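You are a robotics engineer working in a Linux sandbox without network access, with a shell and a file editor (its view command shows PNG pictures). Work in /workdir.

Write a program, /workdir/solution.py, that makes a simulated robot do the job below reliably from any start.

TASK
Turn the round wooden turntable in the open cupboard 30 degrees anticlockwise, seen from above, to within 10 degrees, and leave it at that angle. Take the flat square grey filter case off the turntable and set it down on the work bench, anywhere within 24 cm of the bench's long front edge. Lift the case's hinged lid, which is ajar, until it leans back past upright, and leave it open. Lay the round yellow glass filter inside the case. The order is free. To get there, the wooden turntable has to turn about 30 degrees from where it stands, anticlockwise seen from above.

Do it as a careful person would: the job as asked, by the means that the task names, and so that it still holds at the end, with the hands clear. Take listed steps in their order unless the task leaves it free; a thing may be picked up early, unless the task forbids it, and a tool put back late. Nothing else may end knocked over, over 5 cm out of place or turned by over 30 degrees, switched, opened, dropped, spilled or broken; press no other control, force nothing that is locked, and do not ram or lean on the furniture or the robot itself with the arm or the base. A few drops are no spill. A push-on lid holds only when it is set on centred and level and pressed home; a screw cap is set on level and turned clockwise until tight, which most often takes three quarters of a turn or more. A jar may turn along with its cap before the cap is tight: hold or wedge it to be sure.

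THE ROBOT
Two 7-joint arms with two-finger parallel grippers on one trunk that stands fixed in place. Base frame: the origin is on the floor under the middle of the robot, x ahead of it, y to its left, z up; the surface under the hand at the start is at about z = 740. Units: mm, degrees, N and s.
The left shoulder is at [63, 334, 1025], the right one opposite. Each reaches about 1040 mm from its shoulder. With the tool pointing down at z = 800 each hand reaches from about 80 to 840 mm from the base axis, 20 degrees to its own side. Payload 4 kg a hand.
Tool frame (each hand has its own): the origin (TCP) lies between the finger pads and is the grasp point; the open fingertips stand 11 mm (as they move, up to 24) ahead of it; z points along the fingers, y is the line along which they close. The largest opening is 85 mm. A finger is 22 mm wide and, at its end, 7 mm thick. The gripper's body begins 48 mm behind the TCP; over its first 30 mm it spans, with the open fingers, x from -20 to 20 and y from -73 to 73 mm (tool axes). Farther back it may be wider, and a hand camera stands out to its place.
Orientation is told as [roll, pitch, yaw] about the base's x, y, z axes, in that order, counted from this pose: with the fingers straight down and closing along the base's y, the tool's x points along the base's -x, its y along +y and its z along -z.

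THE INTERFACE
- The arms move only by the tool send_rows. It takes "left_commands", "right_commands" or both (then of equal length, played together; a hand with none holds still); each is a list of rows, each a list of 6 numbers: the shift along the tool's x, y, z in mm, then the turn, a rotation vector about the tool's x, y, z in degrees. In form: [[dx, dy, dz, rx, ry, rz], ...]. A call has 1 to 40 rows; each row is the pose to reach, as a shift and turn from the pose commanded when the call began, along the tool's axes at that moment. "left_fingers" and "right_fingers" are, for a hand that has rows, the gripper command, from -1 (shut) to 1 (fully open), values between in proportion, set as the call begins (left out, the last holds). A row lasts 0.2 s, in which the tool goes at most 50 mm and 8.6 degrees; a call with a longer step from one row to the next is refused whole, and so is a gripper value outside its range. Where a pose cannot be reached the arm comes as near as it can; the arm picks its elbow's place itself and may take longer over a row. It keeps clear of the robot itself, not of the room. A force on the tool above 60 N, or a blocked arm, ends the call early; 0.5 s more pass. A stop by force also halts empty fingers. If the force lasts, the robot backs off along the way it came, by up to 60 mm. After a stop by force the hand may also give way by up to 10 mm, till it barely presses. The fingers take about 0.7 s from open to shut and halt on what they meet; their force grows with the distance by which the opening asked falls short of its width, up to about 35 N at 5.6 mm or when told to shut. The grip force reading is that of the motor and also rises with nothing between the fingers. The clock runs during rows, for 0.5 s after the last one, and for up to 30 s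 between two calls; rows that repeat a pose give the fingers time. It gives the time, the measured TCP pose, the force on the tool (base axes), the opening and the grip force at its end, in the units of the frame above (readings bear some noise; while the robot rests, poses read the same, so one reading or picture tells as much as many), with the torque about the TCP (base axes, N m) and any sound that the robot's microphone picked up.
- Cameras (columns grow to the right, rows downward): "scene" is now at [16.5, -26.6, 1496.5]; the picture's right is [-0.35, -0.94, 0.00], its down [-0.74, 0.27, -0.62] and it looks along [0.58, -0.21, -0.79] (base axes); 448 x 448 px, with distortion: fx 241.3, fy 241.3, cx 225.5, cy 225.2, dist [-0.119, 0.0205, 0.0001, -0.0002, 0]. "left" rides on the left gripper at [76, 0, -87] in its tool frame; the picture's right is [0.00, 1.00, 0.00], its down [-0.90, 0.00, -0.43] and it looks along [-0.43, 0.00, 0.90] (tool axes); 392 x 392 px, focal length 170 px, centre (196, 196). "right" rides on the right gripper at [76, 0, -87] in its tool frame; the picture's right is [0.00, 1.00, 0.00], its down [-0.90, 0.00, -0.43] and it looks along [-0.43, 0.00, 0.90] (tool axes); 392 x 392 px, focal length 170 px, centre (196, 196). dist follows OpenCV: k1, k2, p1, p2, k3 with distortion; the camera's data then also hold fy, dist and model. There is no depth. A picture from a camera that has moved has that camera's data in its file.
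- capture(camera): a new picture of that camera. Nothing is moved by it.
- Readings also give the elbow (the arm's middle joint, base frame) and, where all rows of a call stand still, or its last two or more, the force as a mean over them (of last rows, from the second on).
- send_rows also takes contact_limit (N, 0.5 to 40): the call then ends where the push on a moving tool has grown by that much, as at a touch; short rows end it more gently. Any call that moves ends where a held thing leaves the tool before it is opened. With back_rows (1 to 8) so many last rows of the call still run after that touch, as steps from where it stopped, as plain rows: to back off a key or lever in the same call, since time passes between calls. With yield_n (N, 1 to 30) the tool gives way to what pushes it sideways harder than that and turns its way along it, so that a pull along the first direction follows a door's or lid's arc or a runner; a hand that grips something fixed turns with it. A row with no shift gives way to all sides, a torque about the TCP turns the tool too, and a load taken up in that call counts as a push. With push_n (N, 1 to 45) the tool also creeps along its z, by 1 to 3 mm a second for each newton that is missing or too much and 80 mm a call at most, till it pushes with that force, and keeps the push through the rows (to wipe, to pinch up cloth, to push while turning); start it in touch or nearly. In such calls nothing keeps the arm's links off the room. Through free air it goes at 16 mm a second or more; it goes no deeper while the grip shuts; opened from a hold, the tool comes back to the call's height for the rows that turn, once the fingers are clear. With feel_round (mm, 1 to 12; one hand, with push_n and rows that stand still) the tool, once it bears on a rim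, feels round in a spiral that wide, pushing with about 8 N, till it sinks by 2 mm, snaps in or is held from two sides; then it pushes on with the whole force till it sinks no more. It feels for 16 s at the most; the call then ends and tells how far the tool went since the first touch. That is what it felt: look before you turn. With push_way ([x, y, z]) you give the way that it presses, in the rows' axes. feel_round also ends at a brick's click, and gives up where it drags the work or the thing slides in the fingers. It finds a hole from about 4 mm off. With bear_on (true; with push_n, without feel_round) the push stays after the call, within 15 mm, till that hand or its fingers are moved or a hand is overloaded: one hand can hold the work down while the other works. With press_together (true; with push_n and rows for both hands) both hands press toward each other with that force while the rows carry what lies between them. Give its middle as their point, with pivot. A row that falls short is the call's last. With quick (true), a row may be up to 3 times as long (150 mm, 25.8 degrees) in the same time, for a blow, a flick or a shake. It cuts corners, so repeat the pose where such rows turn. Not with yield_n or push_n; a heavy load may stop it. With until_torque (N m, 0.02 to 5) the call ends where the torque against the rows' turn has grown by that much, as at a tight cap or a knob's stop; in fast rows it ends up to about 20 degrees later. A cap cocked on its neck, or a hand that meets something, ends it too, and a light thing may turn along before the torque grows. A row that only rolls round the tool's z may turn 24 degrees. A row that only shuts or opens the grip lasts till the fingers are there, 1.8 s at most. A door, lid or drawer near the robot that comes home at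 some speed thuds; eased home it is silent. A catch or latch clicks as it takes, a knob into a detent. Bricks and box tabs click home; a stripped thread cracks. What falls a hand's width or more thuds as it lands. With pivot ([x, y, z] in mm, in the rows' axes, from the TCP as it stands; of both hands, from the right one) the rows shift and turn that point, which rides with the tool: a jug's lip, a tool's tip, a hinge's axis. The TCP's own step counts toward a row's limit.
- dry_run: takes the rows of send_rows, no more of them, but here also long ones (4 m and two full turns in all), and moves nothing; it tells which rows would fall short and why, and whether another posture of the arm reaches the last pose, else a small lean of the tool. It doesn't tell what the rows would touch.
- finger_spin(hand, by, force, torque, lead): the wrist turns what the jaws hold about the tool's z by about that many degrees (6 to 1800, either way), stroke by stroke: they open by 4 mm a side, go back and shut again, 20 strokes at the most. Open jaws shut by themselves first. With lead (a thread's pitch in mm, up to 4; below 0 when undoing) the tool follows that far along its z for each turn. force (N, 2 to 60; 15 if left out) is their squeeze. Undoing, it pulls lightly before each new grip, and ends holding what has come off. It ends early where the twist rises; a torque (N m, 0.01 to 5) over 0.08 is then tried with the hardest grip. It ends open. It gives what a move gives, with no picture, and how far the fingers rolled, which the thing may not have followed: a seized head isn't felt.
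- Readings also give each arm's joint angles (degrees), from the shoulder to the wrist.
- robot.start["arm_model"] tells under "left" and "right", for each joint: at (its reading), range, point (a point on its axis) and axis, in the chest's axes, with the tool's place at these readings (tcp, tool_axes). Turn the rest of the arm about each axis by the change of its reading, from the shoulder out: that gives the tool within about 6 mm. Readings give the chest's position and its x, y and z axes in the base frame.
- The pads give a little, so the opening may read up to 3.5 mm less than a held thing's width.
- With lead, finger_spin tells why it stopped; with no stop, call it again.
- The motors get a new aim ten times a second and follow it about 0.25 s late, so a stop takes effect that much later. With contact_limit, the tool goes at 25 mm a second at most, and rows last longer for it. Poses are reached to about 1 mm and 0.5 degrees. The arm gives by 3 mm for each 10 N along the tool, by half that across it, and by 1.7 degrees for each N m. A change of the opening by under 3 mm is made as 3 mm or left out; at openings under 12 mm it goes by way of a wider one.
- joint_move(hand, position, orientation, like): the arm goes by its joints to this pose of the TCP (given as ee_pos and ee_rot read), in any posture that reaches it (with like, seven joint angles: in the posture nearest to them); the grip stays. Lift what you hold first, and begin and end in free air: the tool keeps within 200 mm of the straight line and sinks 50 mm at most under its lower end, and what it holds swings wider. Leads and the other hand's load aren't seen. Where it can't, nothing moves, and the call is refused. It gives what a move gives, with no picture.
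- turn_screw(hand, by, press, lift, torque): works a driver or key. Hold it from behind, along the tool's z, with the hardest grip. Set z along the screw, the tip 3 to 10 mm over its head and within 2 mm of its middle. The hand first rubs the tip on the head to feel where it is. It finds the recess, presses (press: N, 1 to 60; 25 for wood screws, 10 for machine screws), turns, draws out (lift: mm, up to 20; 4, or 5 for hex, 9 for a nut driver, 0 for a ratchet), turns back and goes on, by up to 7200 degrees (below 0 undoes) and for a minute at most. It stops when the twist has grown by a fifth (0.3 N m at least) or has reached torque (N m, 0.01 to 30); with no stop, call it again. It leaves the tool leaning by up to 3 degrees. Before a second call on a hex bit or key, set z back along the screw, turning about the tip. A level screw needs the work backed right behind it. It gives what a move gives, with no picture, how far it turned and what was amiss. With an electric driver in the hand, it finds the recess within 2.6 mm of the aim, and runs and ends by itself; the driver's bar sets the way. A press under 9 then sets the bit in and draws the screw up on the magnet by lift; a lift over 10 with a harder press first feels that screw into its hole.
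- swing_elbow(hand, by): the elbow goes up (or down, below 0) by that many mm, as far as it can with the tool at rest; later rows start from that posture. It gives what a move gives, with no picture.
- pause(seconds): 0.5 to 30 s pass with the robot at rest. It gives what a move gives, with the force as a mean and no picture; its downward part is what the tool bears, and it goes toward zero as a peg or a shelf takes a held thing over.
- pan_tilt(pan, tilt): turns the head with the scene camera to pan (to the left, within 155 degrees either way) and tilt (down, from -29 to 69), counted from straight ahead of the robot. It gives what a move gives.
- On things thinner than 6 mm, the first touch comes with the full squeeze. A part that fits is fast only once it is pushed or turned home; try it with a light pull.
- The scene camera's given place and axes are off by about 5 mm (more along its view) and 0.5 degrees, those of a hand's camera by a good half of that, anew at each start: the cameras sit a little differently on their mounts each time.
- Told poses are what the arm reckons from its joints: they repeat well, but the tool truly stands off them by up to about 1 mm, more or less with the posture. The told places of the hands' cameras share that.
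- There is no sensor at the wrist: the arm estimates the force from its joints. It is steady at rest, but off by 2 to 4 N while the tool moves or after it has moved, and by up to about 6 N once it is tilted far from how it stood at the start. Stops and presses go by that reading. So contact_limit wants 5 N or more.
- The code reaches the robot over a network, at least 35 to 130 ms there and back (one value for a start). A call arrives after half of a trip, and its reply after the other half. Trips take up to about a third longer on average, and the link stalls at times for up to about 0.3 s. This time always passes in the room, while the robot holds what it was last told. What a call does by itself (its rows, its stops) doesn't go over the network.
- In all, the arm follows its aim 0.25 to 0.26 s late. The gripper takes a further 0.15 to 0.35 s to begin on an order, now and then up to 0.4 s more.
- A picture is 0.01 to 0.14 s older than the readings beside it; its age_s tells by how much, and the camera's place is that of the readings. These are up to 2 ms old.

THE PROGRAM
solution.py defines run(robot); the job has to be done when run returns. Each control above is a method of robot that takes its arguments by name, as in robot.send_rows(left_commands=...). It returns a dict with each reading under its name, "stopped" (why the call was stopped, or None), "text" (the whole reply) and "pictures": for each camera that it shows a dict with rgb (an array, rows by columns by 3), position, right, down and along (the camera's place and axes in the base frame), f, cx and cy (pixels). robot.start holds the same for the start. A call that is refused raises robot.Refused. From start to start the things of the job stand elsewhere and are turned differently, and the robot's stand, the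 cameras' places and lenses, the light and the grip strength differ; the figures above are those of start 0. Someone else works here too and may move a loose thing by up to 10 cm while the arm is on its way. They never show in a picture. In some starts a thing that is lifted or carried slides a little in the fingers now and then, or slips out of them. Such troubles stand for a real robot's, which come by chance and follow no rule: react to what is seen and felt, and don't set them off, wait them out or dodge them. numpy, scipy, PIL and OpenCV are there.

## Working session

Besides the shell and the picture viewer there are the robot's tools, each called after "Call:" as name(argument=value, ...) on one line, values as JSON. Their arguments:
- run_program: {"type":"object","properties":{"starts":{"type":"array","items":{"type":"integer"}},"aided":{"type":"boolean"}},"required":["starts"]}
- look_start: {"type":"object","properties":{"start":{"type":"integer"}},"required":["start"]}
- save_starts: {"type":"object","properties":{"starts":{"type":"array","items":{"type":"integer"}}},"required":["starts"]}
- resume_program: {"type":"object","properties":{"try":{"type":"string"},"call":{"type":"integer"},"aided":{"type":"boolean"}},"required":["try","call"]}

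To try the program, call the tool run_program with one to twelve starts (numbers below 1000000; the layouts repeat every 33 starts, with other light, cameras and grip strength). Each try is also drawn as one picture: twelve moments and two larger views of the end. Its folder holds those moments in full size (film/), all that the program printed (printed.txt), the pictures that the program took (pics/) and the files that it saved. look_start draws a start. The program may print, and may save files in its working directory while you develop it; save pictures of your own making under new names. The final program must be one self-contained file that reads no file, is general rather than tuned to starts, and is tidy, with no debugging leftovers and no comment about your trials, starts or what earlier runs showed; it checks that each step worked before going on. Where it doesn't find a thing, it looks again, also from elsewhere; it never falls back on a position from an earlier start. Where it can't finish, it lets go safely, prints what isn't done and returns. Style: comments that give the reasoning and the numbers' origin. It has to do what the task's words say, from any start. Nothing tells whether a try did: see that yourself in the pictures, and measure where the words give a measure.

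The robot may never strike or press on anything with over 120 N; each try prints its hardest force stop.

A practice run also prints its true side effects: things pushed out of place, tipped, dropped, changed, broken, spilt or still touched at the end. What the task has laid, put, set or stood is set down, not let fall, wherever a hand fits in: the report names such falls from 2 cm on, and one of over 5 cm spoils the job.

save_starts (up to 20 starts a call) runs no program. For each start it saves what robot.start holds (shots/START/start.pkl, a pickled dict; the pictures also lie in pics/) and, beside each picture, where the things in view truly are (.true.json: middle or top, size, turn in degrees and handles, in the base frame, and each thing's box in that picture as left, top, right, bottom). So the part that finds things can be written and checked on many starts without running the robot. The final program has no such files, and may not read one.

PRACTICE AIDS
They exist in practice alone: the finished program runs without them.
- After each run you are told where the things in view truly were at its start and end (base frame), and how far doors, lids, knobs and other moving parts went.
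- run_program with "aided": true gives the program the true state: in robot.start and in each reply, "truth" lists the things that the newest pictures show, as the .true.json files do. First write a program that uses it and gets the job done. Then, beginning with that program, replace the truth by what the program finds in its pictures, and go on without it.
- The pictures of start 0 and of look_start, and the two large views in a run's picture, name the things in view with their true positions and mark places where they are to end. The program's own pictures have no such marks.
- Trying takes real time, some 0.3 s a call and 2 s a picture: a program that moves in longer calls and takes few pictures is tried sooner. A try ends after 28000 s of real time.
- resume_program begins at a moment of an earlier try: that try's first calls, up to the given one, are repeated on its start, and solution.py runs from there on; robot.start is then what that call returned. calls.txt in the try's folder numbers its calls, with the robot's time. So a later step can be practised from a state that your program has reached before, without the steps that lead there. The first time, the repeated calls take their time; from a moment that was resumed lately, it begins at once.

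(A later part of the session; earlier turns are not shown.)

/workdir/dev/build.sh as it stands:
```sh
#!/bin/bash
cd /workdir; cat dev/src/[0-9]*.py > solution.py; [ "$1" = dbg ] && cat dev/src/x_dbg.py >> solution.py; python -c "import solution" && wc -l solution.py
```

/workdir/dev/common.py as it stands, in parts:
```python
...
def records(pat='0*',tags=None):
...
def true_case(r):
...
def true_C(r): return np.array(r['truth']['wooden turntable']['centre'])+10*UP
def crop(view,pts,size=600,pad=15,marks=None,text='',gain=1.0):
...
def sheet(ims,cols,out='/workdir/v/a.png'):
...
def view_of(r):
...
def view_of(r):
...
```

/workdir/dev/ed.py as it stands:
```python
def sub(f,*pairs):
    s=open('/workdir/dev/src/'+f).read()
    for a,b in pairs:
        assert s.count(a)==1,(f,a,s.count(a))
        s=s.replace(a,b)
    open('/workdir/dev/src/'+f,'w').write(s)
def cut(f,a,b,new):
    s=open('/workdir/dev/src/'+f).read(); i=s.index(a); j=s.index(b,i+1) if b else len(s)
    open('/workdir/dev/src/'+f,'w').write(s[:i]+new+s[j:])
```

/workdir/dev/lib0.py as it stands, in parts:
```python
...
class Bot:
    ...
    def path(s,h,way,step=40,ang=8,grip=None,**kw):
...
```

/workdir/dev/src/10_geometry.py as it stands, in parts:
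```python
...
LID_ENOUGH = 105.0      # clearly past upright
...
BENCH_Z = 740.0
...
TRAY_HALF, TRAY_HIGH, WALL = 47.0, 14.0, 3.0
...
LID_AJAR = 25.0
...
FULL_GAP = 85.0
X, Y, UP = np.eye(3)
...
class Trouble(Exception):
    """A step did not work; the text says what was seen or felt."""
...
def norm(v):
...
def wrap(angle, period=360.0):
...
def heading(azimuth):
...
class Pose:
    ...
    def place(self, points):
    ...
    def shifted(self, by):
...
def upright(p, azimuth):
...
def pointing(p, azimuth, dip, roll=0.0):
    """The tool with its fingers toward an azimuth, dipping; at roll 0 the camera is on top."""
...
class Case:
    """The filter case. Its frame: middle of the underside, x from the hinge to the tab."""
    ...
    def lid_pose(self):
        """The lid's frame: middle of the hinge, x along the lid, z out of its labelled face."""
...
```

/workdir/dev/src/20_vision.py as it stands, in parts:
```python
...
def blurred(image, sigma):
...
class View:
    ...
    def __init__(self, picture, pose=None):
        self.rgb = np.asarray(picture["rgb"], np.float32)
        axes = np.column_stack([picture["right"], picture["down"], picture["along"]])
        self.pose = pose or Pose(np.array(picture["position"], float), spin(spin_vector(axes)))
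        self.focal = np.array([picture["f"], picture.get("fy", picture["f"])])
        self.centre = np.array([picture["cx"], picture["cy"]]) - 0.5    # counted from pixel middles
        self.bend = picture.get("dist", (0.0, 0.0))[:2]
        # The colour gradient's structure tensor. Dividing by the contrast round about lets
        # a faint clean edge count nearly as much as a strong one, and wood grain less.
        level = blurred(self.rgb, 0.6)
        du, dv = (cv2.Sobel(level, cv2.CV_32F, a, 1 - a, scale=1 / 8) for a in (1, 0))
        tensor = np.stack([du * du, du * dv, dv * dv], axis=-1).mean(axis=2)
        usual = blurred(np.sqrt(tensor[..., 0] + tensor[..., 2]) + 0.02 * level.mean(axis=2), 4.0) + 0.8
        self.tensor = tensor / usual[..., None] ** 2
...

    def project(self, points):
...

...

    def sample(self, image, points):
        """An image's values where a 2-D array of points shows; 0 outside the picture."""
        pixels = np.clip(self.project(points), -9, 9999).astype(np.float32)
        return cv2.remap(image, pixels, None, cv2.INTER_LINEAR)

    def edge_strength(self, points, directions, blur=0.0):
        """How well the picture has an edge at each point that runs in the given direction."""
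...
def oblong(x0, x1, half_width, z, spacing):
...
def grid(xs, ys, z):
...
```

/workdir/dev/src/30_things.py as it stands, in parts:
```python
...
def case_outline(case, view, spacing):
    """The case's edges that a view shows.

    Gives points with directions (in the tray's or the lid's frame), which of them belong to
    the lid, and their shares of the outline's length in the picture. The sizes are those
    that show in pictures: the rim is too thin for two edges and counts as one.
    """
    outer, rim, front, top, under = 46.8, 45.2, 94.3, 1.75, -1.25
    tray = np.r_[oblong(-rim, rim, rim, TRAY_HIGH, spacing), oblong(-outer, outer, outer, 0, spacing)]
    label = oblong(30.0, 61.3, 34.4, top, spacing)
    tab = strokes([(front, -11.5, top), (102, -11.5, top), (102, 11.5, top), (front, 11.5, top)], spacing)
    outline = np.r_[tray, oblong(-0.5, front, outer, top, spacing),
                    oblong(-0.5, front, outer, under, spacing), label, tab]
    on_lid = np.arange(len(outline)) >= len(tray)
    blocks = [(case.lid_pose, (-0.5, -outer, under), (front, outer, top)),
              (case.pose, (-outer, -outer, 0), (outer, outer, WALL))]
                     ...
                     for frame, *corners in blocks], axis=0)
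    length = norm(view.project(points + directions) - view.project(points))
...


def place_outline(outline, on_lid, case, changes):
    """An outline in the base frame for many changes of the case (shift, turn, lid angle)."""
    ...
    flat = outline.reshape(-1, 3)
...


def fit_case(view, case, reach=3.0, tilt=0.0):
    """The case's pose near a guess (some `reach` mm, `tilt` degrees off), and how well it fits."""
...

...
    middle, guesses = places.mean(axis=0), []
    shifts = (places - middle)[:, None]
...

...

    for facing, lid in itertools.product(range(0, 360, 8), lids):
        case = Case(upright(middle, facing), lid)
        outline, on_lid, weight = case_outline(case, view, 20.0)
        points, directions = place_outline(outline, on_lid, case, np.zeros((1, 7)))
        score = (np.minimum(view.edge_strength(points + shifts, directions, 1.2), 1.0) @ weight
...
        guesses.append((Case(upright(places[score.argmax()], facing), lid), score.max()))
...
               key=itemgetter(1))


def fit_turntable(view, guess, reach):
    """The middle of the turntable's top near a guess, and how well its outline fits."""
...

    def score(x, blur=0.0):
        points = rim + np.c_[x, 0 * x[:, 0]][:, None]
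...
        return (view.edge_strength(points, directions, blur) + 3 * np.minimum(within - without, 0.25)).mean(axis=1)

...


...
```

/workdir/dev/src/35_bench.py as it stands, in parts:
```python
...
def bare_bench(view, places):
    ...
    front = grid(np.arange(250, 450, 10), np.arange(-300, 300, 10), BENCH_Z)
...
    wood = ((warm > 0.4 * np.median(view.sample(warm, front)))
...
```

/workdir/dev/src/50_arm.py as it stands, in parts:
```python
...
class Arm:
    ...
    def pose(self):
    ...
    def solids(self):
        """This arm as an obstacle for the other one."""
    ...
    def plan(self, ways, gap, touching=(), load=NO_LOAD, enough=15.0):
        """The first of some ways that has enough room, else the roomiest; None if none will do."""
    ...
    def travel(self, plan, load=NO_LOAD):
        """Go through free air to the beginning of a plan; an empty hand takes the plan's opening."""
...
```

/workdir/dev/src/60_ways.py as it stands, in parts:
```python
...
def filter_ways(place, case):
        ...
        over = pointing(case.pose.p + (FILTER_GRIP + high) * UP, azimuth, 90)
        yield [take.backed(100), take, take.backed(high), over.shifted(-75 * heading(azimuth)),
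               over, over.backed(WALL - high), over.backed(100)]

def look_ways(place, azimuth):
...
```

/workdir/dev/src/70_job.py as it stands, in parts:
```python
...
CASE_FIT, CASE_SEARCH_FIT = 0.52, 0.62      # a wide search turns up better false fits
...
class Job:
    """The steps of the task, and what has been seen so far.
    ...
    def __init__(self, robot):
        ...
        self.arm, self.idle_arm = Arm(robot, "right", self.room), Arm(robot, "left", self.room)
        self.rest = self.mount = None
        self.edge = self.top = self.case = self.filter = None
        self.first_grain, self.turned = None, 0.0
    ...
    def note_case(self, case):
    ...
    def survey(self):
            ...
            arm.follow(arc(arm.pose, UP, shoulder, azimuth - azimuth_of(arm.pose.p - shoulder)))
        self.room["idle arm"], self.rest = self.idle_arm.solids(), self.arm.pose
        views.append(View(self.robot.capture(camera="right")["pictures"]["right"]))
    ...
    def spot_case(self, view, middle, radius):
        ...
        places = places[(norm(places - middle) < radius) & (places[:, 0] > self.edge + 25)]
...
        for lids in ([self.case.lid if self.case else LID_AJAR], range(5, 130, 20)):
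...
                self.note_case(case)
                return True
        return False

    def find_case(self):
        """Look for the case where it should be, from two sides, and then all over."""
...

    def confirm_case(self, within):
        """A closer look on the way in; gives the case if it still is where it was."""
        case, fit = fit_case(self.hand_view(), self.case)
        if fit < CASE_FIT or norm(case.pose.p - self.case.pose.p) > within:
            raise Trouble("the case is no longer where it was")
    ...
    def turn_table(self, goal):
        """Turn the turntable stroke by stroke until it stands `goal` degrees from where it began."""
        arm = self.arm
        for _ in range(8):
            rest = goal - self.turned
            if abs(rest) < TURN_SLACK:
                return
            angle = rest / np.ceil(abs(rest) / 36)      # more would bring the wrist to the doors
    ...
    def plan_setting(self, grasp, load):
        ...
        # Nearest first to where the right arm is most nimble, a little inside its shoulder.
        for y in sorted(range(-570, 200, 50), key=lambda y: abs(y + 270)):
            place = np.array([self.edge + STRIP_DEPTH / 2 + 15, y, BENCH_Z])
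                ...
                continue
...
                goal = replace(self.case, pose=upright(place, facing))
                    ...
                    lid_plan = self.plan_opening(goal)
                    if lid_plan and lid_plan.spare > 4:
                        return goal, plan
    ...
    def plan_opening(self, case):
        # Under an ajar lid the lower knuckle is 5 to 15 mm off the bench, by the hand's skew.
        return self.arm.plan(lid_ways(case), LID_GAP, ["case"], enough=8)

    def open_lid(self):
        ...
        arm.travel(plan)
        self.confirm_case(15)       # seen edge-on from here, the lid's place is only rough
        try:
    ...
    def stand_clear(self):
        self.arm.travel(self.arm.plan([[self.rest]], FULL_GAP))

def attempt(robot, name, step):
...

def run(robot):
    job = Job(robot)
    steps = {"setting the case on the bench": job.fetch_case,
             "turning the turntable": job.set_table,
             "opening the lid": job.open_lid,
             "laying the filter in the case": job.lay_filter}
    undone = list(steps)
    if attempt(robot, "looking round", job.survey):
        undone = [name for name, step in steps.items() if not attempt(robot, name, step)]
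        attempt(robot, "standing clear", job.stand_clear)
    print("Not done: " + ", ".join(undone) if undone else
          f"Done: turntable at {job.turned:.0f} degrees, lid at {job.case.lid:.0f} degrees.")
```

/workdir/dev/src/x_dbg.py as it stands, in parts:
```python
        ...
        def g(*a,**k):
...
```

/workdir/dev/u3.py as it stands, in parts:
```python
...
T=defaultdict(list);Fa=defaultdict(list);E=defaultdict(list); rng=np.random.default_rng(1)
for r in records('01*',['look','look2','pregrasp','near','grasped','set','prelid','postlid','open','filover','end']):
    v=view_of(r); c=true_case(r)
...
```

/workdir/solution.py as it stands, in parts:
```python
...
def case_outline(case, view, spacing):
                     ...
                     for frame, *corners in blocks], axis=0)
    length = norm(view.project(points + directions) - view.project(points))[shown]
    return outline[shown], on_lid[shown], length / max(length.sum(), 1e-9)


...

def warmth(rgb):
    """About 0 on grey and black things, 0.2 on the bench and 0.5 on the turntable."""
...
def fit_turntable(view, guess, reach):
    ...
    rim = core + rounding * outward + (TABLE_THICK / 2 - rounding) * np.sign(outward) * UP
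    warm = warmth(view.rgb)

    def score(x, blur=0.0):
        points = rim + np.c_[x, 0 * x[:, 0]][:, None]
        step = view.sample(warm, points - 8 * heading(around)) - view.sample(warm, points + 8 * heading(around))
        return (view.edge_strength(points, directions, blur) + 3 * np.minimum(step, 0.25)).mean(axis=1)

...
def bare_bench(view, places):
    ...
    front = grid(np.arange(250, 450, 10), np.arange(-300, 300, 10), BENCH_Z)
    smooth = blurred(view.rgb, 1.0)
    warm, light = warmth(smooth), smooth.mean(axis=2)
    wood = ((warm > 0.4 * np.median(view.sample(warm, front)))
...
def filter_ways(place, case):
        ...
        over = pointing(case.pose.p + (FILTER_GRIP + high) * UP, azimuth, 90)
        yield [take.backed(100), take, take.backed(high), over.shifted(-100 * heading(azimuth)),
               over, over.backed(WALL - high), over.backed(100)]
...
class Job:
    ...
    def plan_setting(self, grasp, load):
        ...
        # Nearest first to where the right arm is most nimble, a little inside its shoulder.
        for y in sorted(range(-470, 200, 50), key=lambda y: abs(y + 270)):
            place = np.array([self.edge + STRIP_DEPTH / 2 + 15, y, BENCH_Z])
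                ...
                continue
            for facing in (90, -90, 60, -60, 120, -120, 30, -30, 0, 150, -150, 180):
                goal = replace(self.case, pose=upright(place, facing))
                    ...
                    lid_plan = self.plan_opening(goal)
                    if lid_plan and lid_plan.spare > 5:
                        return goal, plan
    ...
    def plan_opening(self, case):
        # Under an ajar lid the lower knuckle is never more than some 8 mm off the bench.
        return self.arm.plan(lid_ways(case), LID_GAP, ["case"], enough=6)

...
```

View /workdir/v/a.png

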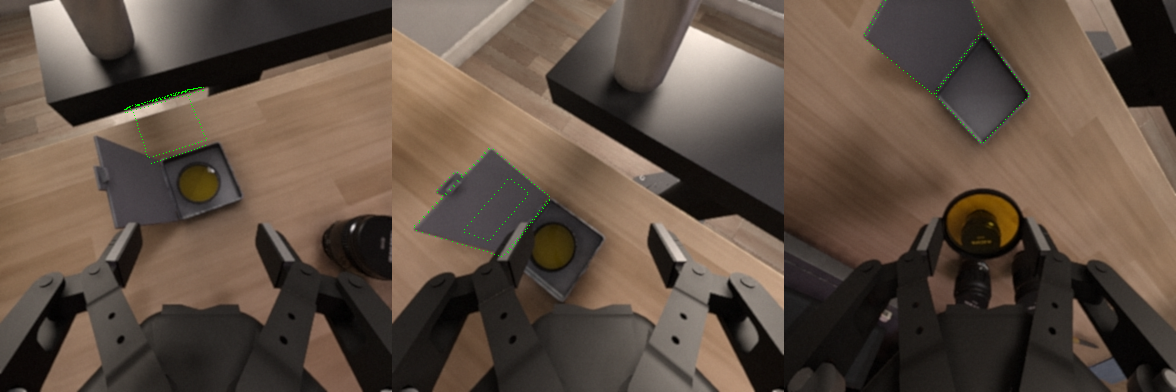

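```bash
cd /workdir && python - <<'E'
exec(open('/workdir/dev/ed.py').read())
sub('20_vision.py',('''        self.tensor = tensor / usual[..., None] ** 2
''','''        self.tensor = tensor / usual[..., None] ** 2
        # About 0 on grey and black things, 0.2 on the bench and 0.5 on the turntable.
        self.warmth = (level[..., 0] - level[..., 2]) / (level[..., 0] + level[..., 2] + 20)
'''),('''    def sample(self''','''    def covers(self, points):
        pixels = self.project(points)
        return ((pixels > 1) & (pixels < len(self.rgb) - 2)).all(axis=-1)

    def sample(self'''))
cut('30_things.py','def warmth(','def fit_turntable(','''def search_case(view, places, lids, expected=None):
    """The best fit of the case as expected, or standing at one of the places and facing any way."""
    middle, guesses = places.mean(axis=0), []
    shifts = (places - middle)[:, None]
    wood = max(np.percentile(view.sample(view.warmth, places[None]), 70), 0.1)
    grey = np.clip(3 - 3.5 * view.warmth / wood, 0, 1)
    border = oblong(-38, 38, 38, 0, 25)[:, 0]       # clear of the edges, and of a filter in the tray

    def greyness(case, shifts):
        points = np.r_[case.pose.place(border + WALL * UP), case.lid_pose.place(border + TRAY_HALF * X)]
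        return view.sample(grey, points + shifts).mean(axis=1)

    for facing, lid in itertools.product(range(0, 360, 8), lids):
        case = Case(upright(middle, facing), lid)
        outline, on_lid, weight = case_outline(case, view, 20.0)
        points, directions = place_outline(outline, on_lid, case, np.zeros((1, 7)))
        score = (np.minimum(view.edge_strength(points + shifts, directions, 1.2), 1.0) @ weight
                 + 0.4 * greyness(case, shifts))
        guesses.append((Case(upright(places[score.argmax()], facing), lid), score.max()))
    guesses = [case for case, _ in sorted(guesses, key=itemgetter(1))[-8:]] + [expected]
    fits = [fit_case(view, case, 4.0) for case in guesses if case]
    # Edges round bare wood are no case, however well they fit.
    return max(((case, fit * min(1, 0.4 + greyness(case, np.zeros((1, 1, 3)))[0])) for case, fit in fits),
               key=itemgetter(1))


''')
sub('30_things.py',('''    length = norm(view.project(points + directions) - view.project(points))[shown]
    return outline[shown], on_lid[shown], length / max(length.sum(), 1e-9)
''','''    length = norm(view.project(points + directions) - view.project(points))
    least = 0.6 * length[shown].sum() + 1e-9        # so much of the outline has to be in the picture
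    shown &= view.covers(points)
    return outline[shown], on_lid[shown], length[shown] / max(length[shown].sum(), least)
'''),('''    warm = warmth(view.rgb)

''','''
'''),("        step = view.sample(warm, points - 8 * heading(around)) - view.sample(warm, points + 8 * heading(around))\n",
"        within, without = (view.sample(view.warmth, points + out * heading(around)) for out in (-8, 8))\n"),
("np.minimum(step, 0.25)","np.minimum(within - without, 0.25)"))
sub('35_bench.py',("smooth = blurred(view.rgb, 1.0)\n    warm, light = warmth(smooth), smooth.mean(axis=2)","warm, light = blurred(view.warmth, 0.8), blurred(view.rgb.mean(axis=2), 1.0)"))
cut('60_ways.py','def look_ways(',None,'''def look_ways(place, azimuth):
    """Look down on a place on the bench, past the fingers, at a slant that shows a lid's angle."""
    for (dip, back), turn in itertools.product(((50, 120), (75, 200)), (35, -35, 70, -70, 0, 125, -125, 180)):
        aim = pointing(place + 20 * UP, azimuth + turn, dip)
        yield [aim.shifted(aim.R @ [-35, 0, -back])]


''')
sub('60_ways.py',("over.shifted(-100 * heading(azimuth))","over.shifted(-75 * heading(azimuth))"))
cut('70_job.py','        for lids in ([self','    def find_case','''        expected = self.case if self.case and norm(self.case.pose.p - middle) < radius else None
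        for lids in ([self.case.lid if self.case else LID_AJAR], range(5, 130, 20)):
            case, fit = search_case(view, places, lids, expected)
            as_expected = expected and norm(case.pose.p - expected.pose.p) < 10
            if fit > (CASE_FIT if as_expected else CASE_SEARCH_FIT) and -5 < case.lid < 130:
                self.note_case(case)
                return True
        return False

''')
sub('70_job.py',("for facing in (90, -90, 60, -60, 120, -120, 30, -30, 0, 150, -150, 180):","for facing in sorted(range(180, -180, -15), key=lambda facing: abs(abs(facing) - 90)):"),
("range(-470, 200, 50)","range(-570, 200, 50)"),("lid_plan.spare > 5","lid_plan.spare > 4"),("enough=6","enough=8"),
("Under an ajar lid the lower knuckle is never more than some 8 mm off the bench.","Under an ajar lid the lower knuckle is 5 to 15 mm off the bench, by the hand's skew."))
E
cat > dev/u5.py <<'E'
exec(open('/workdir/dev/common.py').read())
R=[r for r in records(sys.argv[1]) if any(k in r['tag'] for k in ('find_case','look_at_table','place_filter')) and r['cam']=='right']
for r in R:
    v=view_of(r); c=true_case(r)
    if 'table' in r['tag'] and c.pose.p[2]<800: continue
    m=true_C(r) if c.pose.p[2]>800 else c.pose.p+[9,4,0]; rad=155 if c.pose.p[2]>800 else 180
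    P=(m+grid(np.arange(-rad,rad,6),np.arange(-rad,rad,6),0)).reshape(-1,3); P=P[(P[:,0]>true_C(r)[0]-695)&(norm(P-m)<rad)]
    f,s=search_case(v,P[norm(P-c.pose.p)>90],[25,60]); g,t=search_case(v,P,[c.lid]); print(r['tag'][:22],'false',round(s,2),'true',round(t,2),round(fit_case(v,c)[1],2),(g.pose.p-c.pose.p).round(),round(wrap(g.facing-c.facing)))
E
(python dev/u5.py 014_start4 > /tmp/a.txt & python dev/u5.py 014_start31 > /tmp/b.txt; wait); cat /tmp/a.txt /tmp/b.txt;  python dev/u5.py 014_start16 | head -3; dev/build.sh dbg
```

```text
look_at_table/view_fro false 0.74 true 0.75 0.75 [1. 0. 0.] 0
look_at_table/view_fro false 0.73 true 0.8 0.8 [1. 1. 0.] 1
fetch_case/find_case/v false 0.41 true 0.71 0.71 [-0. -0.  0.] 0
open_lid/find_case/vie false 0.47 true 0.73 0.73 [ 0.  0. -0.] 0
open_lid/find_case/vie false 0.67 true 0.78 0.78 [2. 2. 0.] 0
filter_inside/find_cas false 0.64 true 0.77 0.77 [ 2.  2. -0.] 0
attempt/lay_filter/pla false 0.51 true 0.81 0.81 [1. 0. 0.] 0
filter_inside/find_cas false 0.35 true 0.65 0.65 [ 0.  1. -0.] 0
filter_inside/find_cas false 0.58 true 0.73 0.73 [0. 2. 0.] 0
look_at_table/view_fro false 0.45 true 0.75 0.75 [ 0. -0.  0.] 0
look_at_table/view_fro false 0.65 true 0.87 0.87 [0. 2. 0.] 0
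fetch_case/find_case/v false 0.48 true 0.79 0.79 [-1.  2. -0.] 0
open_lid/find_case/vie false 0.47 true 0.7 0.7 [-1.  1. -0.] 0
open_lid/find_case/vie false 0.65 true 0.77 0.77 [-1.  0. -0.] 0
filter_inside/find_cas false 0.66 true 0.78 0.78 [-1.  0. -0.] 0
attempt/lay_filter/pla false 0.53 true 0.85 0.85 [-1.  1.  0.] 0
filter_inside/find_cas false 0.56 true 0.68 0.68 [ 0. -1. -0.] 0
look_at_table/view_fro false 0.33 true 0.75 0.75 [ 0. -1.  0.] 0
look_at_table/view_fro false 0.35 true 0.7 0.7 [-0. -0.  0.] 0
look_at_table/view_fro false 0.27 true 0.72 0.72 [-0. -0. -0.] 0
1303 solution.py
```

```bash
cd /workdir && cat > dev/u1.py <<'E'
exec(open('/workdir/dev/common.py').read())
ims=[]
for pat,k in (('014_start4',2),('014_start4',3),('014_start31',3)):
    r=list(records(pat))[k]; v=view_of(r); c=true_case(r); m=true_C(r); rad=155
    P=(m+grid(np.arange(-rad,rad,6),np.arange(-rad,rad,6),0)).reshape(-1,3); P=P[(norm(P-m)<rad)]
    f,s=search_case(v,P[norm(P-c.pose.p)>90],[25,60]); print(f.pose.p-c.pose.p,f.facing,f.lid,s)
    o,l,w=case_outline(f,v,5); Q=place_outline(o,l,f,np.zeros((1,7)))[0][0]
    ims.append(crop(v,np.r_[Q,[c.pose.p+[0,60,0],c.pose.p-[0,60,0]]],size=420,marks=Q,gain=1.3))
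sheet(ims,3)
E
python dev/u1.py
```

```text
[ 263.67 -206.98   -0.  ] 68.67818975349839 88.80819429052487 0.7354509087182592
[ 306.26 -157.09    0.  ] 69.66690767825193 88.63648490730009 0.7250612702040515
[ 240.03 -118.85    0.  ] 69.42803407482798 88.97488315434391 0.6459902874541279
```

View /workdir/v/a.png

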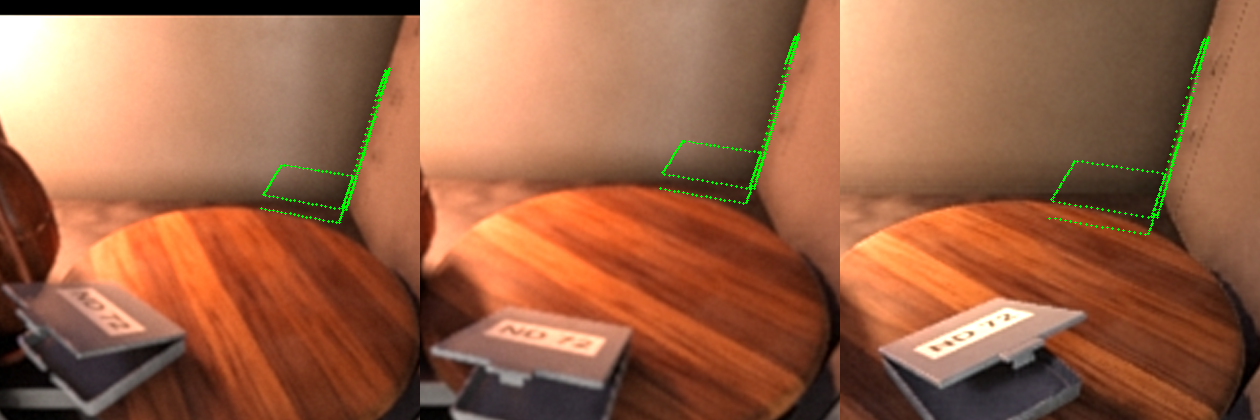

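```bash
cd /workdir && python - <<'E'
exec(open('/workdir/dev/ed.py').read())
cut('30_things.py','    length = norm(view.project(points + directions)','def place_outline','''    outline, on_lid, points, directions = outline[shown], on_lid[shown], points[shown], directions[shown]
    # Edges that fall on each other in the picture, as those of a lid seen edge-on, count once.
    pixels = view.project(points) @ [1, 1j]
    pieces = spacing * (view.project(points + directions) @ [1, 1j] - pixels) + 1e-6
    apart = (pixels[:, None] - pixels) / pieces         # along and across each piece, in its lengths
    overlap = np.maximum(1 - np.abs(apart.real), 0) * np.exp(-(apart.imag * np.abs(pieces) / 1.7) ** 2)
    length = np.abs(pieces) / overlap.sum(axis=1)
    pictured = length * view.covers(points)             # up to 40 % may lie outside the picture
    return outline, on_lid, pictured / max(pictured.sum(), 0.6 * length.sum())


''')
E
(python dev/u5.py 014_start4 > /tmp/a.txt & python dev/u5.py 014_start31 > /tmp/b.txt; wait); cat /tmp/a.txt /tmp/b.txt; sed -i "s/records('01\*'/records('01[01]*'/" dev/u3.py; python dev/u3.py
```

```text
look_at_table/view_fro false 0.6 true 0.77 0.77 [ 1.  0. -0.] 0
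look_at_table/view_fro false 0.62 true 0.83 0.83 [ 1.  1. -0.] 0
fetch_case/find_case/v false 0.41 true 0.73 0.73 [-0. -0.  0.] 0
open_lid/find_case/vie false 0.29 true 0.74 0.74 [ 0.  0. -0.] 0
open_lid/find_case/vie false 0.6 true 0.77 0.77 [2. 2. 0.] 0
filter_inside/find_cas false 0.59 true 0.77 0.77 [1. 1. 0.] 0
attempt/lay_filter/pla false 0.44 true 0.8 0.8 [1. 0. 0.] 0
filter_inside/find_cas false 0.33 true 0.68 0.68 [0. 1. 0.] 0
filter_inside/find_cas false 0.56 true 0.74 0.74 [-0.  2. -0.] 0
look_at_table/view_fro false 0.6 true 0.78 0.78 [ 0. -0.  0.] 0
look_at_table/view_fro false 0.65 true 0.9 0.9 [0. 2. 0.] 0
fetch_case/find_case/v false 0.32 true 0.79 0.79 [-1.  2.  0.] 0
open_lid/find_case/vie false 0.21 true 0.72 0.72 [-1.  1.  0.] 0
open_lid/find_case/vie false 0.61 true 0.79 0.78 [-1.  0.  0.] 0
filter_inside/find_cas false 0.62 true 0.79 0.79 [-1.  0.  0.] 0
attempt/lay_filter/pla false 0.51 true 0.86 0.86 [-1.  1.  0.] 0
filter_inside/find_cas false 0.54 true 0.71 0.71 [ 0. -1. -0.] 0
look 13 true [0.77 0.79] false [0.42 0.46 0.51] err [ 1.03  0.01 -0.08  0.08] [2.81 1.36 0.55 0.69]
look2 13 true [0.77 0.81] false [0.33 0.4  0.42] err [ 0.46  1.14 -0.17 -0.11] [1.59 3.48 0.92 0.96]
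pregrasp 10 true [0.77 0.84] false [0.38 0.39 0.39] err [ 0.8  -0.12 -0.08  0.53] [1.82 1.46 0.75 1.16]
near 10 true [0.7  0.78] false [0.37 0.38 0.4 ] err [ 0.81 -0.13 -0.17  0.47] [1.99 1.73 0.61 1.04]
grasped 10 true [0.68 0.72] false [0.37 0.38 0.39] err [ 1.14  0.36 -0.1   0.28] [2.97 1.34 0.83 0.53]
set 7 true [0.   0.73] false [0.35 0.39 0.4 ] err [-0.04  1.36 -0.21  0.84] [1.68 6.53 0.69 4.51]
prelid 5 true [0.51 0.75] false [0.56 0.57 0.66] err [ 0.28  0.61 -0.23  0.53] [1.01 1.18 0.65 1.77]
postlid 5 true [0.73 0.77] false [0.51 0.55 0.55] err [1.22 0.4  0.17 0.59] [2.72 1.76 0.71 0.83]
open 5 true [0.78 0.8 ] false [0.19 0.23 0.23] err [ 0.86 -1.06  0.    5.03] [1.24 2.95 0.44 7.06]
filover 1 true [0.47 0.47] false [0.17 0.25 0.27] err [-0.04  0.73 -0.03  3.26] [0.04 0.73 0.03 3.26]
end 1 true [0.71 0.71] false [0.11 0.46] err [ 1.25  1.4  -0.19  1.84] [1.25 1.4  0.19 1.84]
```

```bash
cd /workdir && python - <<'E'
exec(open('/workdir/dev/ed.py').read())
sub('30_things.py',('''    fits = [fit_case(view, case, 4.0) for case in guesses if case]
    # Edges round bare wood are no case, however well they fit.
    return max(((case, fit * min(1, 0.4 + greyness(case, np.zeros((1, 1, 3)))[0])) for case, fit in fits),
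               key=itemgetter(1))
''','''    found = []
    for case, fit in (fit_case(view, guess, 4.0) for guess in guesses if guess):
        possible = norm(places - case.pose.p).min() < 12 and -5 < case.lid < 130
        # Edges round bare wood are no case, however well they fit.
        found.append((case, possible * fit * min(1, 0.4 + greyness(case, np.zeros((1, 1, 3)))[0])))
    return max(found, key=itemgetter(1))
'''))
sub('70_job.py',(" and -5 < case.lid < 130:",":"),
("def confirm_case(self, within):","def confirm_case(self, within, least_fit=CASE_FIT):"),
("if fit < CASE_FIT or norm","if fit < least_fit or norm"),
("self.confirm_case(15)       # seen edge-on from here, the lid's place is only rough","self.confirm_case(15, 0.35)     # only a rough check: from here the lid is seen edge-on"),
("self.rest = self.mount = None\n        self.edge = self.top","self.mount = self.edge = self.top"),
('''self.room["idle arm"], self.rest = self.idle_arm.solids(), self.arm.pose''','''self.room["idle arm"] = self.idle_arm.solids()'''),
('''        self.arm.travel(self.arm.plan([[self.rest]], FULL_GAP))''','''        above = np.array([self.edge + 130, -250, BENCH_Z + 280])
        turns = sorted(range(-180, 180, 45), key=lambda turn: -heading(turn) @ self.arm.pose.R[:, 0])
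        self.arm.travel(self.arm.plan([[pointing(above, turn, 80)] for turn in turns], FULL_GAP, enough=25))'''),
('''        arm = self.arm
        if self.case_in_cupboard:
            raise Trouble("the case is not on the bench")
        self.find_case()
        if self.case.lid > LID_ENOUGH''','''        arm = self.arm
        self.find_case()
        if self.case.lid > LID_ENOUGH'''))
cut('70_job.py','def run(robot):',None,'''def run(robot):
    job = Job(robot)
    # Each step with the one that has to be done before it.
    steps = [("looking round", job.survey, None),
             ("setting the case on the bench", job.fetch_case, job.survey),
             ("turning the turntable", job.set_table, job.survey),
             ("opening the lid", job.open_lid, job.fetch_case),
             ("laying the filter in the case", job.lay_filter, job.open_lid),
             ("standing clear", job.stand_clear, job.survey)]
    done = [None]
    for name, step, before in steps:
        if before in done and attempt(robot, name, step):
            done.append(step)
    undone = [name for name, step, _ in steps if step not in done]
    print("Not done: " + ", ".join(undone) if undone else
          f"Done: turntable at {job.turned:.0f} degrees, lid at {job.case.lid:.0f} degrees.")
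''')
E
dev/build.sh dbg
```

```text
1313 solution.py
```

Call:
run_program(starts=[16,23,14,9], aided=true)

```text
start 16: the program ran to its end; ended at 12 s after 5 calls; force stops 0; side effects: none; picture: runs/015_start16/film.png
truly, at the start (base frame, mm): wooden turntable middle [910.0, -190.0, 973.0], turned to -0.0 degrees (shut 0.0, open 360.0); grey filter case middle [832.0, -114.0, 990.0], turned 45.0 degrees; bench front strip top [315.0, 0.0, 740.0], turned -90.0 degrees; grey filter case lid middle [828.0, -110.0, 1020.0], turned to 24.6 degrees (shut 0.0, open 125.0); yellow filter middle [360.0, 55.0, 743.0], turned -128.0 degrees; grey filter case top [831.0, -113.0, 986.0], turned 45.0 degrees; wide-angle lens front cap middle [482.0, 68.0, 841.0], turned -70.0 degrees; wide-angle lens focus ring middle [482.0, 68.0, 804.0], turned to 0.0 degrees (shut 0.0, open 120.0); wide-angle lens middle [482.0, 68.0, 792.0], turned -70.0 degrees
truly, at the end (base frame, mm): wooden turntable middle [910.0, -190.0, 973.0], turned to -0.0 degrees (shut 0.0, open 360.0); grey filter case middle [832.0, -114.0, 990.0], turned 45.0 degrees; bench front strip top [315.0, 0.0, 740.0], turned -90.0 degrees; grey filter case lid middle [828.0, -110.0, 1020.0], turned to 24.6 degrees (shut 0.0, open 125.0); yellow filter middle [360.0, 55.0, 743.0], turned -128.0 degrees; grey filter case top [831.0, -113.0, 986.0], turned 45.0 degrees; cupboard wing latch middle [540.0, -545.0, 1172.0], turned to 90.0 degrees (shut 0.0, open 90.0); right cupboard door middle [646.0, -455.0, 990.0], turned to 128.0 degrees (shut 0.0, open 128.0)
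truly, parts that move: wooden turntable turns from 0 (shut) to 360 (open) degrees: -0 at the start, -0 to -0 on the way, -0 at the end; grey filter case lid turns from 0 (shut) to 125 (open) degrees: 24.6 at the start, 24.6 to 24.6 on the way, 24.6 at the end; wide-angle lens focus ring turns from 0 (shut) to 120 (open) degrees: 0 at the start, 0 to 0 on the way, 0 at the end; right cupboard door turns from 0 (shut) to 128 (open) degrees: 128 at the start, 128 to 128 on the way, 128 at the end; cupboard wing latch turns from 0 (shut) to 90 (open) degrees: 90 at the start, 90 to 90 on the way, 90 at the end
Traceback (most recent call last):
  File "solution.py", line 1310, in run
    try: _run(R())
         ~~~~^^^^^
  File "solution.py", line 1266, in run
    if before in done and attempt(robot, name, step):
                          ~~~~~~~^^^^^^^^^^^^^^^^^^^
  File "solution.py", line 1248, in attempt
    step()
    ~~~~^^
  File "solution.py", line 940, in survey
    top, fit = find_turntable(view)
               ~~~~~~~~~~~~~~^^^^^^
  File "solution.py", line 406, in find_turntable
    wood = np.clip(view.sample(warmth(view.rgb), places) - 0.35, 0, 0.15)
                               ^^^^^^
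NameError: name 'warmth' is not defined

start 23: the program ran to its end; ended at 12 s after 5 calls; force stops 0; side effects: none; picture: runs/015_start23/film.png
truly, at the start (base frame, mm): wooden turntable middle [910.0, -190.0, 973.0], turned to -0.0 degrees (shut 0.0, open 360.0); grey filter case middle [848.0, -123.0, 990.0], turned -4.0 degrees; bench front strip top [315.0, 0.0, 740.0], turned -90.0 degrees; grey filter case lid middle [848.0, -118.0, 1020.0], turned to 24.6 degrees (shut 0.0, open 125.0); yellow filter middle [221.0, 22.0, 743.0], turned 169.0 degrees; grey filter case top [848.0, -122.0, 986.0], turned -4.0 degrees; wide-angle lens front cap middle [482.0, 68.0, 841.0], turned -70.0 degrees; wide-angle lens focus ring middle [482.0, 68.0, 804.0], turned to 0.0 degrees (shut 0.0, open 120.0); wide-angle lens middle [482.0, 68.0, 792.0], turned -70.0 degrees; reportage lens front cap middle [572.0, 0.0, 829.0], turned -82.0 degrees
truly, at the end (base frame, mm): wooden turntable middle [910.0, -190.0, 973.0], turned to -0.0 degrees (shut 0.0, open 360.0); grey filter case middle [848.0, -123.0, 990.0], turned -4.0 degrees; bench front strip top [315.0, 0.0, 740.0], turned -90.0 degrees; grey filter case lid middle [848.0, -118.0, 1020.0], turned to 24.6 degrees (shut 0.0, open 125.0); yellow filter middle [221.0, 22.0, 743.0], turned 169.0 degrees; grey filter case top [848.0, -122.0, 986.0], turned -4.0 degrees; cupboard wing latch middle [540.0, -545.0, 1172.0], turned to 90.0 degrees (shut 0.0, open 90.0); right cupboard door middle [646.0, -455.0, 990.0], turned to 128.0 degrees (shut 0.0, open 128.0)
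truly, parts that move: wooden turntable turns from 0 (shut) to 360 (open) degrees: -0 at the start, -0 to -0 on the way, -0 at the end; grey filter case lid turns from 0 (shut) to 125 (open) degrees: 24.6 at the start, 24.6 to 24.6 on the way, 24.6 at the end; wide-angle lens focus ring turns from 0 (shut) to 120 (open) degrees: 0 at the start, 0 to 0 on the way, 0 at the end; right cupboard door turns from 0 (shut) to 128 (open) degrees: 128 at the start, 128 to 128 on the way, 128 at the end; cupboard wing latch turns from 0 (shut) to 90 (open) degrees: 90 at the start, 90 to 90 on the way, 90 at the end
Traceback (most recent call last):
  File "solution.py", line 1310, in run
    try: _run(R())
         ~~~~^^^^^
  File "solution.py", line 1266, in run
    if before in done and attempt(robot, name, step):
                          ~~~~~~~^^^^^^^^^^^^^^^^^^^
  File "solution.py", line 1248, in attempt
    step()
    ~~~~^^
  File "solution.py", line 940, in survey
    top, fit = find_turntable(view)
               ~~~~~~~~~~~~~~^^^^^^
  File "solution.py", line 406, in find_turntable
    wood = np.clip(view.sample(warmth(view.rgb), places) - 0.35, 0, 0.15)
                               ^^^^^^
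NameError: name 'warmth' is not defined

start 14: the program ran to its end; ended at 12 s after 5 calls; force stops 0; side effects: none; picture: runs/015_start14/film.png
truly, at the start (base frame, mm): wooden turntable middle [910.0, -190.0, 973.0], turned to -0.0 degrees (shut 0.0, open 360.0); grey filter case middle [822.0, -103.0, 990.0], turned -81.0 degrees; bench front strip top [315.0, 0.0, 740.0], turned -90.0 degrees; grey filter case lid middle [827.0, -103.0, 1020.0], turned to 24.6 degrees (shut 0.0, open 125.0); yellow filter middle [327.0, 82.0, 743.0], turned -137.0 degrees; grey filter case top [823.0, -103.0, 986.0], turned -81.0 degrees; wide-angle lens front cap middle [482.0, 68.0, 841.0], turned -70.0 degrees; wide-angle lens focus ring middle [482.0, 68.0, 804.0], turned to 0.0 degrees (shut 0.0, open 120.0); wide-angle lens middle [482.0, 68.0, 792.0], turned -70.0 degrees; cupboard wing latch middle [540.0, -545.0, 1172.0], turned to 90.0 degrees (shut 0.0, open 90.0); reportage lens front cap middle [572.0, 0.0, 829.0], turned -82.0 degrees; ultra-wide lens front cap middle [480.0, -70.0, 799.0], turned -115.0 degrees
truly, at the end (base frame, mm): wooden turntable middle [910.0, -190.0, 973.0], turned to -0.0 degrees (shut 0.0, open 360.0); grey filter case middle [822.0, -103.0, 990.0], turned -81.0 degrees; bench front strip top [315.0, 0.0, 740.0], turned -90.0 degrees; grey filter case lid middle [827.0, -103.0, 1020.0], turned to 24.6 degrees (shut 0.0, open 125.0); yellow filter middle [327.0, 82.0, 743.0], turned -137.0 degrees; grey filter case top [823.0, -103.0, 986.0], turned -81.0 degrees; cupboard wing latch middle [540.0, -545.0, 1172.0], turned to 90.0 degrees (shut 0.0, open 90.0); right cupboard door middle [646.0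, -455.0, 990.0], turned to 128.0 degrees (shut 0.0, open 128.0)
truly, parts that move: wooden turntable turns from 0 (shut) to 360 (open) degrees: -0 at the start, -0 to -0 on the way, -0 at the end; grey filter case lid turns from 0 (shut) to 125 (open) degrees: 24.6 at the start, 24.6 to 24.6 on the way, 24.6 at the end; wide-angle lens focus ring turns from 0 (shut) to 120 (open) degrees: 0 at the start, 0 to 0 on the way, 0 at the end; cupboard wing latch turns from 0 (shut) to 90 (open) degrees: 90 at the start, 90 to 90 on the way, 90 at the end; right cupboard door turns from 0 (shut) to 128 (open) degrees: 128 at the start, 128 to 128 on the way, 128 at the end
Traceback (most recent call last):
  File "solution.py", line 1310, in run
    try: _run(R())
         ~~~~^^^^^
  File "solution.py", line 1266, in run
    if before in done and attempt(robot, name, step):
                          ~~~~~~~^^^^^^^^^^^^^^^^^^^
  File "solution.py", line 1248, in attempt
    step()
    ~~~~^^
  File "solution.py", line 940, in survey
    top, fit = find_turntable(view)
               ~~~~~~~~~~~~~~^^^^^^
  File "solution.py", line 406, in find_turntable
    wood = np.clip(view.sample(warmth(view.rgb), places) - 0.35, 0, 0.15)
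                               ^^^^^^
NameError: name 'warmth' is not defined

start 9: the program ran to its end; ended at 12 s after 5 calls; force stops 0; side effects: none; picture: runs/015_start9/film.png
truly, at the start (base frame, mm): wooden turntable middle [910.0, -140.0, 973.0], turned to -0.0 degrees (shut 0.0, open 360.0); grey filter case middle [834.0, -35.0, 990.0], turned -135.0 degrees; bench front strip top [315.0, 50.0, 740.0], turned -90.0 degrees; grey filter case lid middle [838.0, -38.0, 1020.0], turned to 24.6 degrees (shut 0.0, open 125.0); yellow filter middle [285.0, 156.0, 743.0], turned 175.0 degrees; grey filter case top [835.0, -35.0, 986.0], turned -135.0 degrees; wide-angle lens front cap middle [482.0, 118.0, 841.0], turned -70.0 degrees; cupboard wing latch middle [540.0, -495.0, 1172.0], turned to 90.0 degrees (shut 0.0, open 90.0); wide-angle lens focus ring middle [482.0, 118.0, 804.0], turned to 0.0 degrees (shut 0.0, open 120.0); wide-angle lens middle [482.0, 118.0, 792.0], turned -70.0 degrees; reportage lens front cap middle [572.0, 50.0, 829.0], turned -82.0 degrees; ultra-wide lens front cap middle [480.0, -20.0, 799.0], turned -115.0 degrees
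truly, at the end (base frame, mm): wooden turntable middle [910.0, -140.0, 973.0], turned to -0.0 degrees (shut 0.0, open 360.0); grey filter case middle [834.0, -35.0, 990.0], turned -135.0 degrees; bench front strip top [315.0, 50.0, 740.0], turned -90.0 degrees; grey filter case lid middle [838.0, -38.0, 1020.0], turned to 24.6 degrees (shut 0.0, open 125.0); yellow filter middle [285.0, 156.0, 743.0], turned 175.0 degrees; grey filter case top [835.0, -35.0, 986.0], turned -135.0 degrees; cupboard wing latch middle [540.0, -495.0, 1172.0], turned to 90.0 degrees (shut 0.0, open 90.0); right cupboard door middle [646.0, -405.0, 990.0], turned to 128.0 degrees (shut 0.0, open 128.0)
truly, parts that move: wooden turntable turns from 0 (shut) to 360 (open) degrees: -0 at the start, -0 to -0 on the way, -0 at the end; grey filter case lid turns from 0 (shut) to 125 (open) degrees: 24.6 at the start, 24.6 to 24.6 on the way, 24.6 at the end; cupboard wing latch turns from 0 (shut) to 90 (open) degrees: 90 at the start, 90 to 90 on the way, 90 at the end; wide-angle lens focus ring turns from 0 (shut) to 120 (open) degrees: 0 at the start, 0 to 0 on the way, 0 at the end; right cupboard door turns from 0 (shut) to 128 (open) degrees: 128 at the start, 128 to 128 on the way, 128 at the end
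Traceback (most recent call last):
  File "solution.py", line 1310, in run
    try: _run(R())
         ~~~~^^^^^
  File "solution.py", line 1266, in run
    if before in done and attempt(robot, name, step):
                          ~~~~~~~^^^^^^^^^^^^^^^^^^^
  File "solution.py", line 1248, in attempt
    step()
    ~~~~^^
  File "solution.py", line 940, in survey
    top, fit = find_turntable(view)
               ~~~~~~~~~~~~~~^^^^^^
  File "solution.py", line 406, in find_turntable
    wood = np.clip(view.sample(warmth(view.rgb), places) - 0.35, 0, 0.15)
                               ^^^^^^
NameError: name 'warmth' is not defined
```

```bash
cd /workdir && sed -i 's/view.sample(warmth(view.rgb), places)/view.sample(view.warmth, places)/' dev/src/30_things.py && cat > dev/lint.py <<'E'
import dis,builtins,types,re,sys
sys.path.insert(0,'/workdir'); import solution
src=open('/workdir/solution.py').read()
def walk(c):
    yield c
    for k in c.co_consts:
        if isinstance(k,types.CodeType): yield from walk(k)
for c in walk(compile(src,'s','exec')):
    for i in dis.get_instructions(c):
        if i.opname=='LOAD_GLOBAL' and not hasattr(solution,i.argval) and not hasattr(builtins,i.argval): print('UNDEFINED',i.argval,c.co_name)
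for n in set(vars(solution))|set(re.findall(r'def (\w+)',src)):
    if not n.startswith('__') and n!='run' and len(re.findall(r'\b'+n+r'\b',src))<2: print('unused',n)
for n in set(re.findall(r'(?:self|job|arm)\.(\w+)',src)):
    if not re.search(r'def '+n+r'\b|self\.'+n+r'\b[\w., ]* =|^    '+n+':',src,re.M): print('ATTR?',n)
E
sed -i 's/python -c "import solution"/python dev\/lint.py/' dev/build.sh; dev/build.sh dbg
```

```text
ATTR? pop
ATTR? get
1313 solution.py
```

Call:
run_program(starts=[16,23], aided=true)

```text
start 16: the program ran to its end; ended at 258 s after 114 calls; force stops 0; side effects: none; picture: runs/016_start16/film.png
truly, at the start (base frame, mm): wooden turntable middle [910.0, -190.0, 973.0], turned to -0.0 degrees (shut 0.0, open 360.0); grey filter case middle [832.0, -114.0, 990.0], turned 45.0 degrees; bench front strip top [315.0, 0.0, 740.0], turned -90.0 degrees; grey filter case lid middle [828.0, -110.0, 1020.0], turned to 24.6 degrees (shut 0.0, open 125.0); yellow filter middle [360.0, 55.0, 743.0], turned -128.0 degrees; grey filter case top [831.0, -113.0, 986.0], turned 45.0 degrees; wide-angle lens front cap middle [482.0, 68.0, 841.0], turned -70.0 degrees; wide-angle lens focus ring middle [482.0, 68.0, 804.0], turned to 0.0 degrees (shut 0.0, open 120.0); wide-angle lens middle [482.0, 68.0, 792.0], turned -70.0 degrees
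truly, at the end (base frame, mm): wooden turntable middle [910.0, -190.0, 973.0], turned to 28.9 degrees (shut 0.0, open 360.0); grey filter case middle [326.0, -322.0, 747.0], turned -106.0 degrees; bench front strip top [315.0, 0.0, 740.0], turned -90.0 degrees; grey filter case lid middle [397.0, -343.0, 797.0], turned to 118.5 degrees (shut 0.0, open 125.0); yellow filter middle [326.0, -323.0, 747.0], turned -46.0 degrees; grey filter case top [327.0, -323.0, 743.0], turned -106.0 degrees; ultra-wide lens front cap middle [480.0, -70.0, 799.0], turned -115.0 degrees; ultra-wide lens focus ring middle [480.0, -70.0, 787.0], turned to 0.0 degrees (shut 0.0, open 120.0); ultra-wide lens middle [480.0, -70.0, 771.0], turned -115.0 degrees; ultra-wide lens aperture ring middle [480.0, -70.0, 760.0], turned to 0.0 degrees (shut 0.0, open 51.0); right cupboard door middle [646.0, -455.0, 990.0], turned to 128.0 degrees (shut 0.0, open 128.0); wide-angle lens front cap middle [482.0, 68.0, 841.0], turned -70.0 degrees; reportage lens front cap middle [572.0, 0.0, 829.0], turned -82.0 degrees; wide-angle lens focus ring middle [482.0, 68.0, 804.0], turned to 0.0 degrees (shut 0.0, open 120.0); reportage lens focus ring middle [572.0, 0.0, 799.0], turned to 0.0 degrees (shut 0.0, open 120.0); wide-angle lens middle [482.0, 68.0, 792.0], turned -70.0 degrees
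truly, parts that move: wooden turntable turns from 0 (shut) to 360 (open) degrees: -0 at the start, -15.2 to 28.9 on the way, 28.9 at the end; grey filter case lid turns from 0 (shut) to 125 (open) degrees: 24.6 at the start, 23 to 118.5 on the way, 118.5 at the end; wide-angle lens focus ring turns from 0 (shut) to 120 (open) degrees: 0 at the start, 0 to 0 on the way, 0 at the end; right cupboard door turns from 0 (shut) to 128 (open) degrees: 128 at the start, 128 to 128 on the way, 128 at the end; cupboard wing latch turns from 0 (shut) to 90 (open) degrees: 90 at the start, 90 to 90 on the way, 90 at the end; ultra-wide lens focus ring turns from 0 (shut) to 120 (open) degrees: 0 at the start, 0 to 0 on the way, 0 at the end; telephoto lens aperture ring turns from 0 (shut) to 51 (open) degrees: 0 at the start, 0 to 0 on the way, 0 at the end; macro lens aperture ring turns from 0 (shut) to 60 (open) degrees: 0 at the start, 0 to 0 on the way, 0 at the end
Done: turntable at 29 degrees, lid at 114 degrees.

start 23: the program ran to its end; ended at 211 s after 90 calls; force stops 0; side effects: none; picture: runs/016_start23/film.png
truly, at the start (base frame, mm): wooden turntable middle [910.0, -190.0, 973.0], turned to -0.0 degrees (shut 0.0, open 360.0); grey filter case middle [848.0, -123.0, 990.0], turned -4.0 degrees; bench front strip top [315.0, 0.0, 740.0], turned -90.0 degrees; grey filter case lid middle [848.0, -118.0, 1020.0], turned to 24.6 degrees (shut 0.0, open 125.0); yellow filter middle [221.0, 22.0, 743.0], turned 169.0 degrees; grey filter case top [848.0, -122.0, 986.0], turned -4.0 degrees; wide-angle lens front cap middle [482.0, 68.0, 841.0], turned -70.0 degrees; wide-angle lens focus ring middle [482.0, 68.0, 804.0], turned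 to 0.0 degrees (shut 0.0, open 120.0); wide-angle lens middle [482.0, 68.0, 792.0], turned -70.0 degrees; reportage lens front cap middle [572.0, 0.0, 829.0], turned -82.0 degrees
truly, at the end (base frame, mm): wooden turntable middle [910.0, -190.0, 973.0], turned to 29.0 degrees (shut 0.0, open 360.0); grey filter case middle [324.0, -319.0, 747.0], turned -105.0 degrees; bench front strip top [315.0, 0.0, 740.0], turned -90.0 degrees; grey filter case lid middle [395.0, -338.0, 797.0], turned to 118.5 degrees (shut 0.0, open 125.0); yellow filter middle [325.0, -317.0, 747.0], turned -99.0 degrees; grey filter case top [325.0, -319.0, 743.0], turned -105.0 degrees; ultra-wide lens front cap middle [480.0, -70.0, 799.0], turned -115.0 degrees; ultra-wide lens focus ring middle [480.0, -70.0, 787.0], turned to 0.0 degrees (shut 0.0, open 120.0); ultra-wide lens middle [480.0, -70.0, 771.0], turned -115.0 degrees; right cupboard door middle [646.0, -455.0, 990.0], turned to 128.0 degrees (shut 0.0, open 128.0); wide-angle lens front cap middle [482.0, 68.0, 841.0], turned -70.0 degrees; reportage lens front cap middle [572.0, 0.0, 829.0], turned -82.0 degrees; wide-angle lens focus ring middle [482.0, 68.0, 804.0], turned to 0.0 degrees (shut 0.0, open 120.0); reportage lens focus ring middle [572.0, 0.0, 799.0], turned to 0.0 degrees (shut 0.0, open 120.0); wide-angle lens middle [482.0, 68.0, 792.0], turned -70.0 degrees; reportage lens middle [572.0, 0.0, 786.0], turned -82.0 degrees
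truly, parts that move: wooden turntable turns from 0 (shut) to 360 (open) degrees: -0 at the start, -0 to 29 on the way, 29 at the end; grey filter case lid turns from 0 (shut) to 125 (open) degrees: 24.6 at the start, 23.3 to 118.5 on the way, 118.5 at the end; wide-angle lens focus ring turns from 0 (shut) to 120 (open) degrees: 0 at the start, 0 to 0 on the way, 0 at the end; right cupboard door turns from 0 (shut) to 128 (open) degrees: 128 at the start, 128 to 128 on the way, 128 at the end; cupboard wing latch turns from 0 (shut) to 90 (open) degrees: 90 at the start, 90 to 90 on the way, 90 at the end; portrait lens focus ring turns from 0 (shut) to 120 (open) degrees: 0 at the start, 0 to 0 on the way, 0 at the end; ultra-wide lens focus ring turns from 0 (shut) to 120 (open) degrees: 0 at the start, 0 to 0 on the way, 0 at the end; telephoto lens aperture ring turns from 0 (shut) to 51 (open) degrees: 0 at the start, 0 to 0 on the way, 0 at the end
Done: turntable at 29 degrees, lid at 116 degrees.
```

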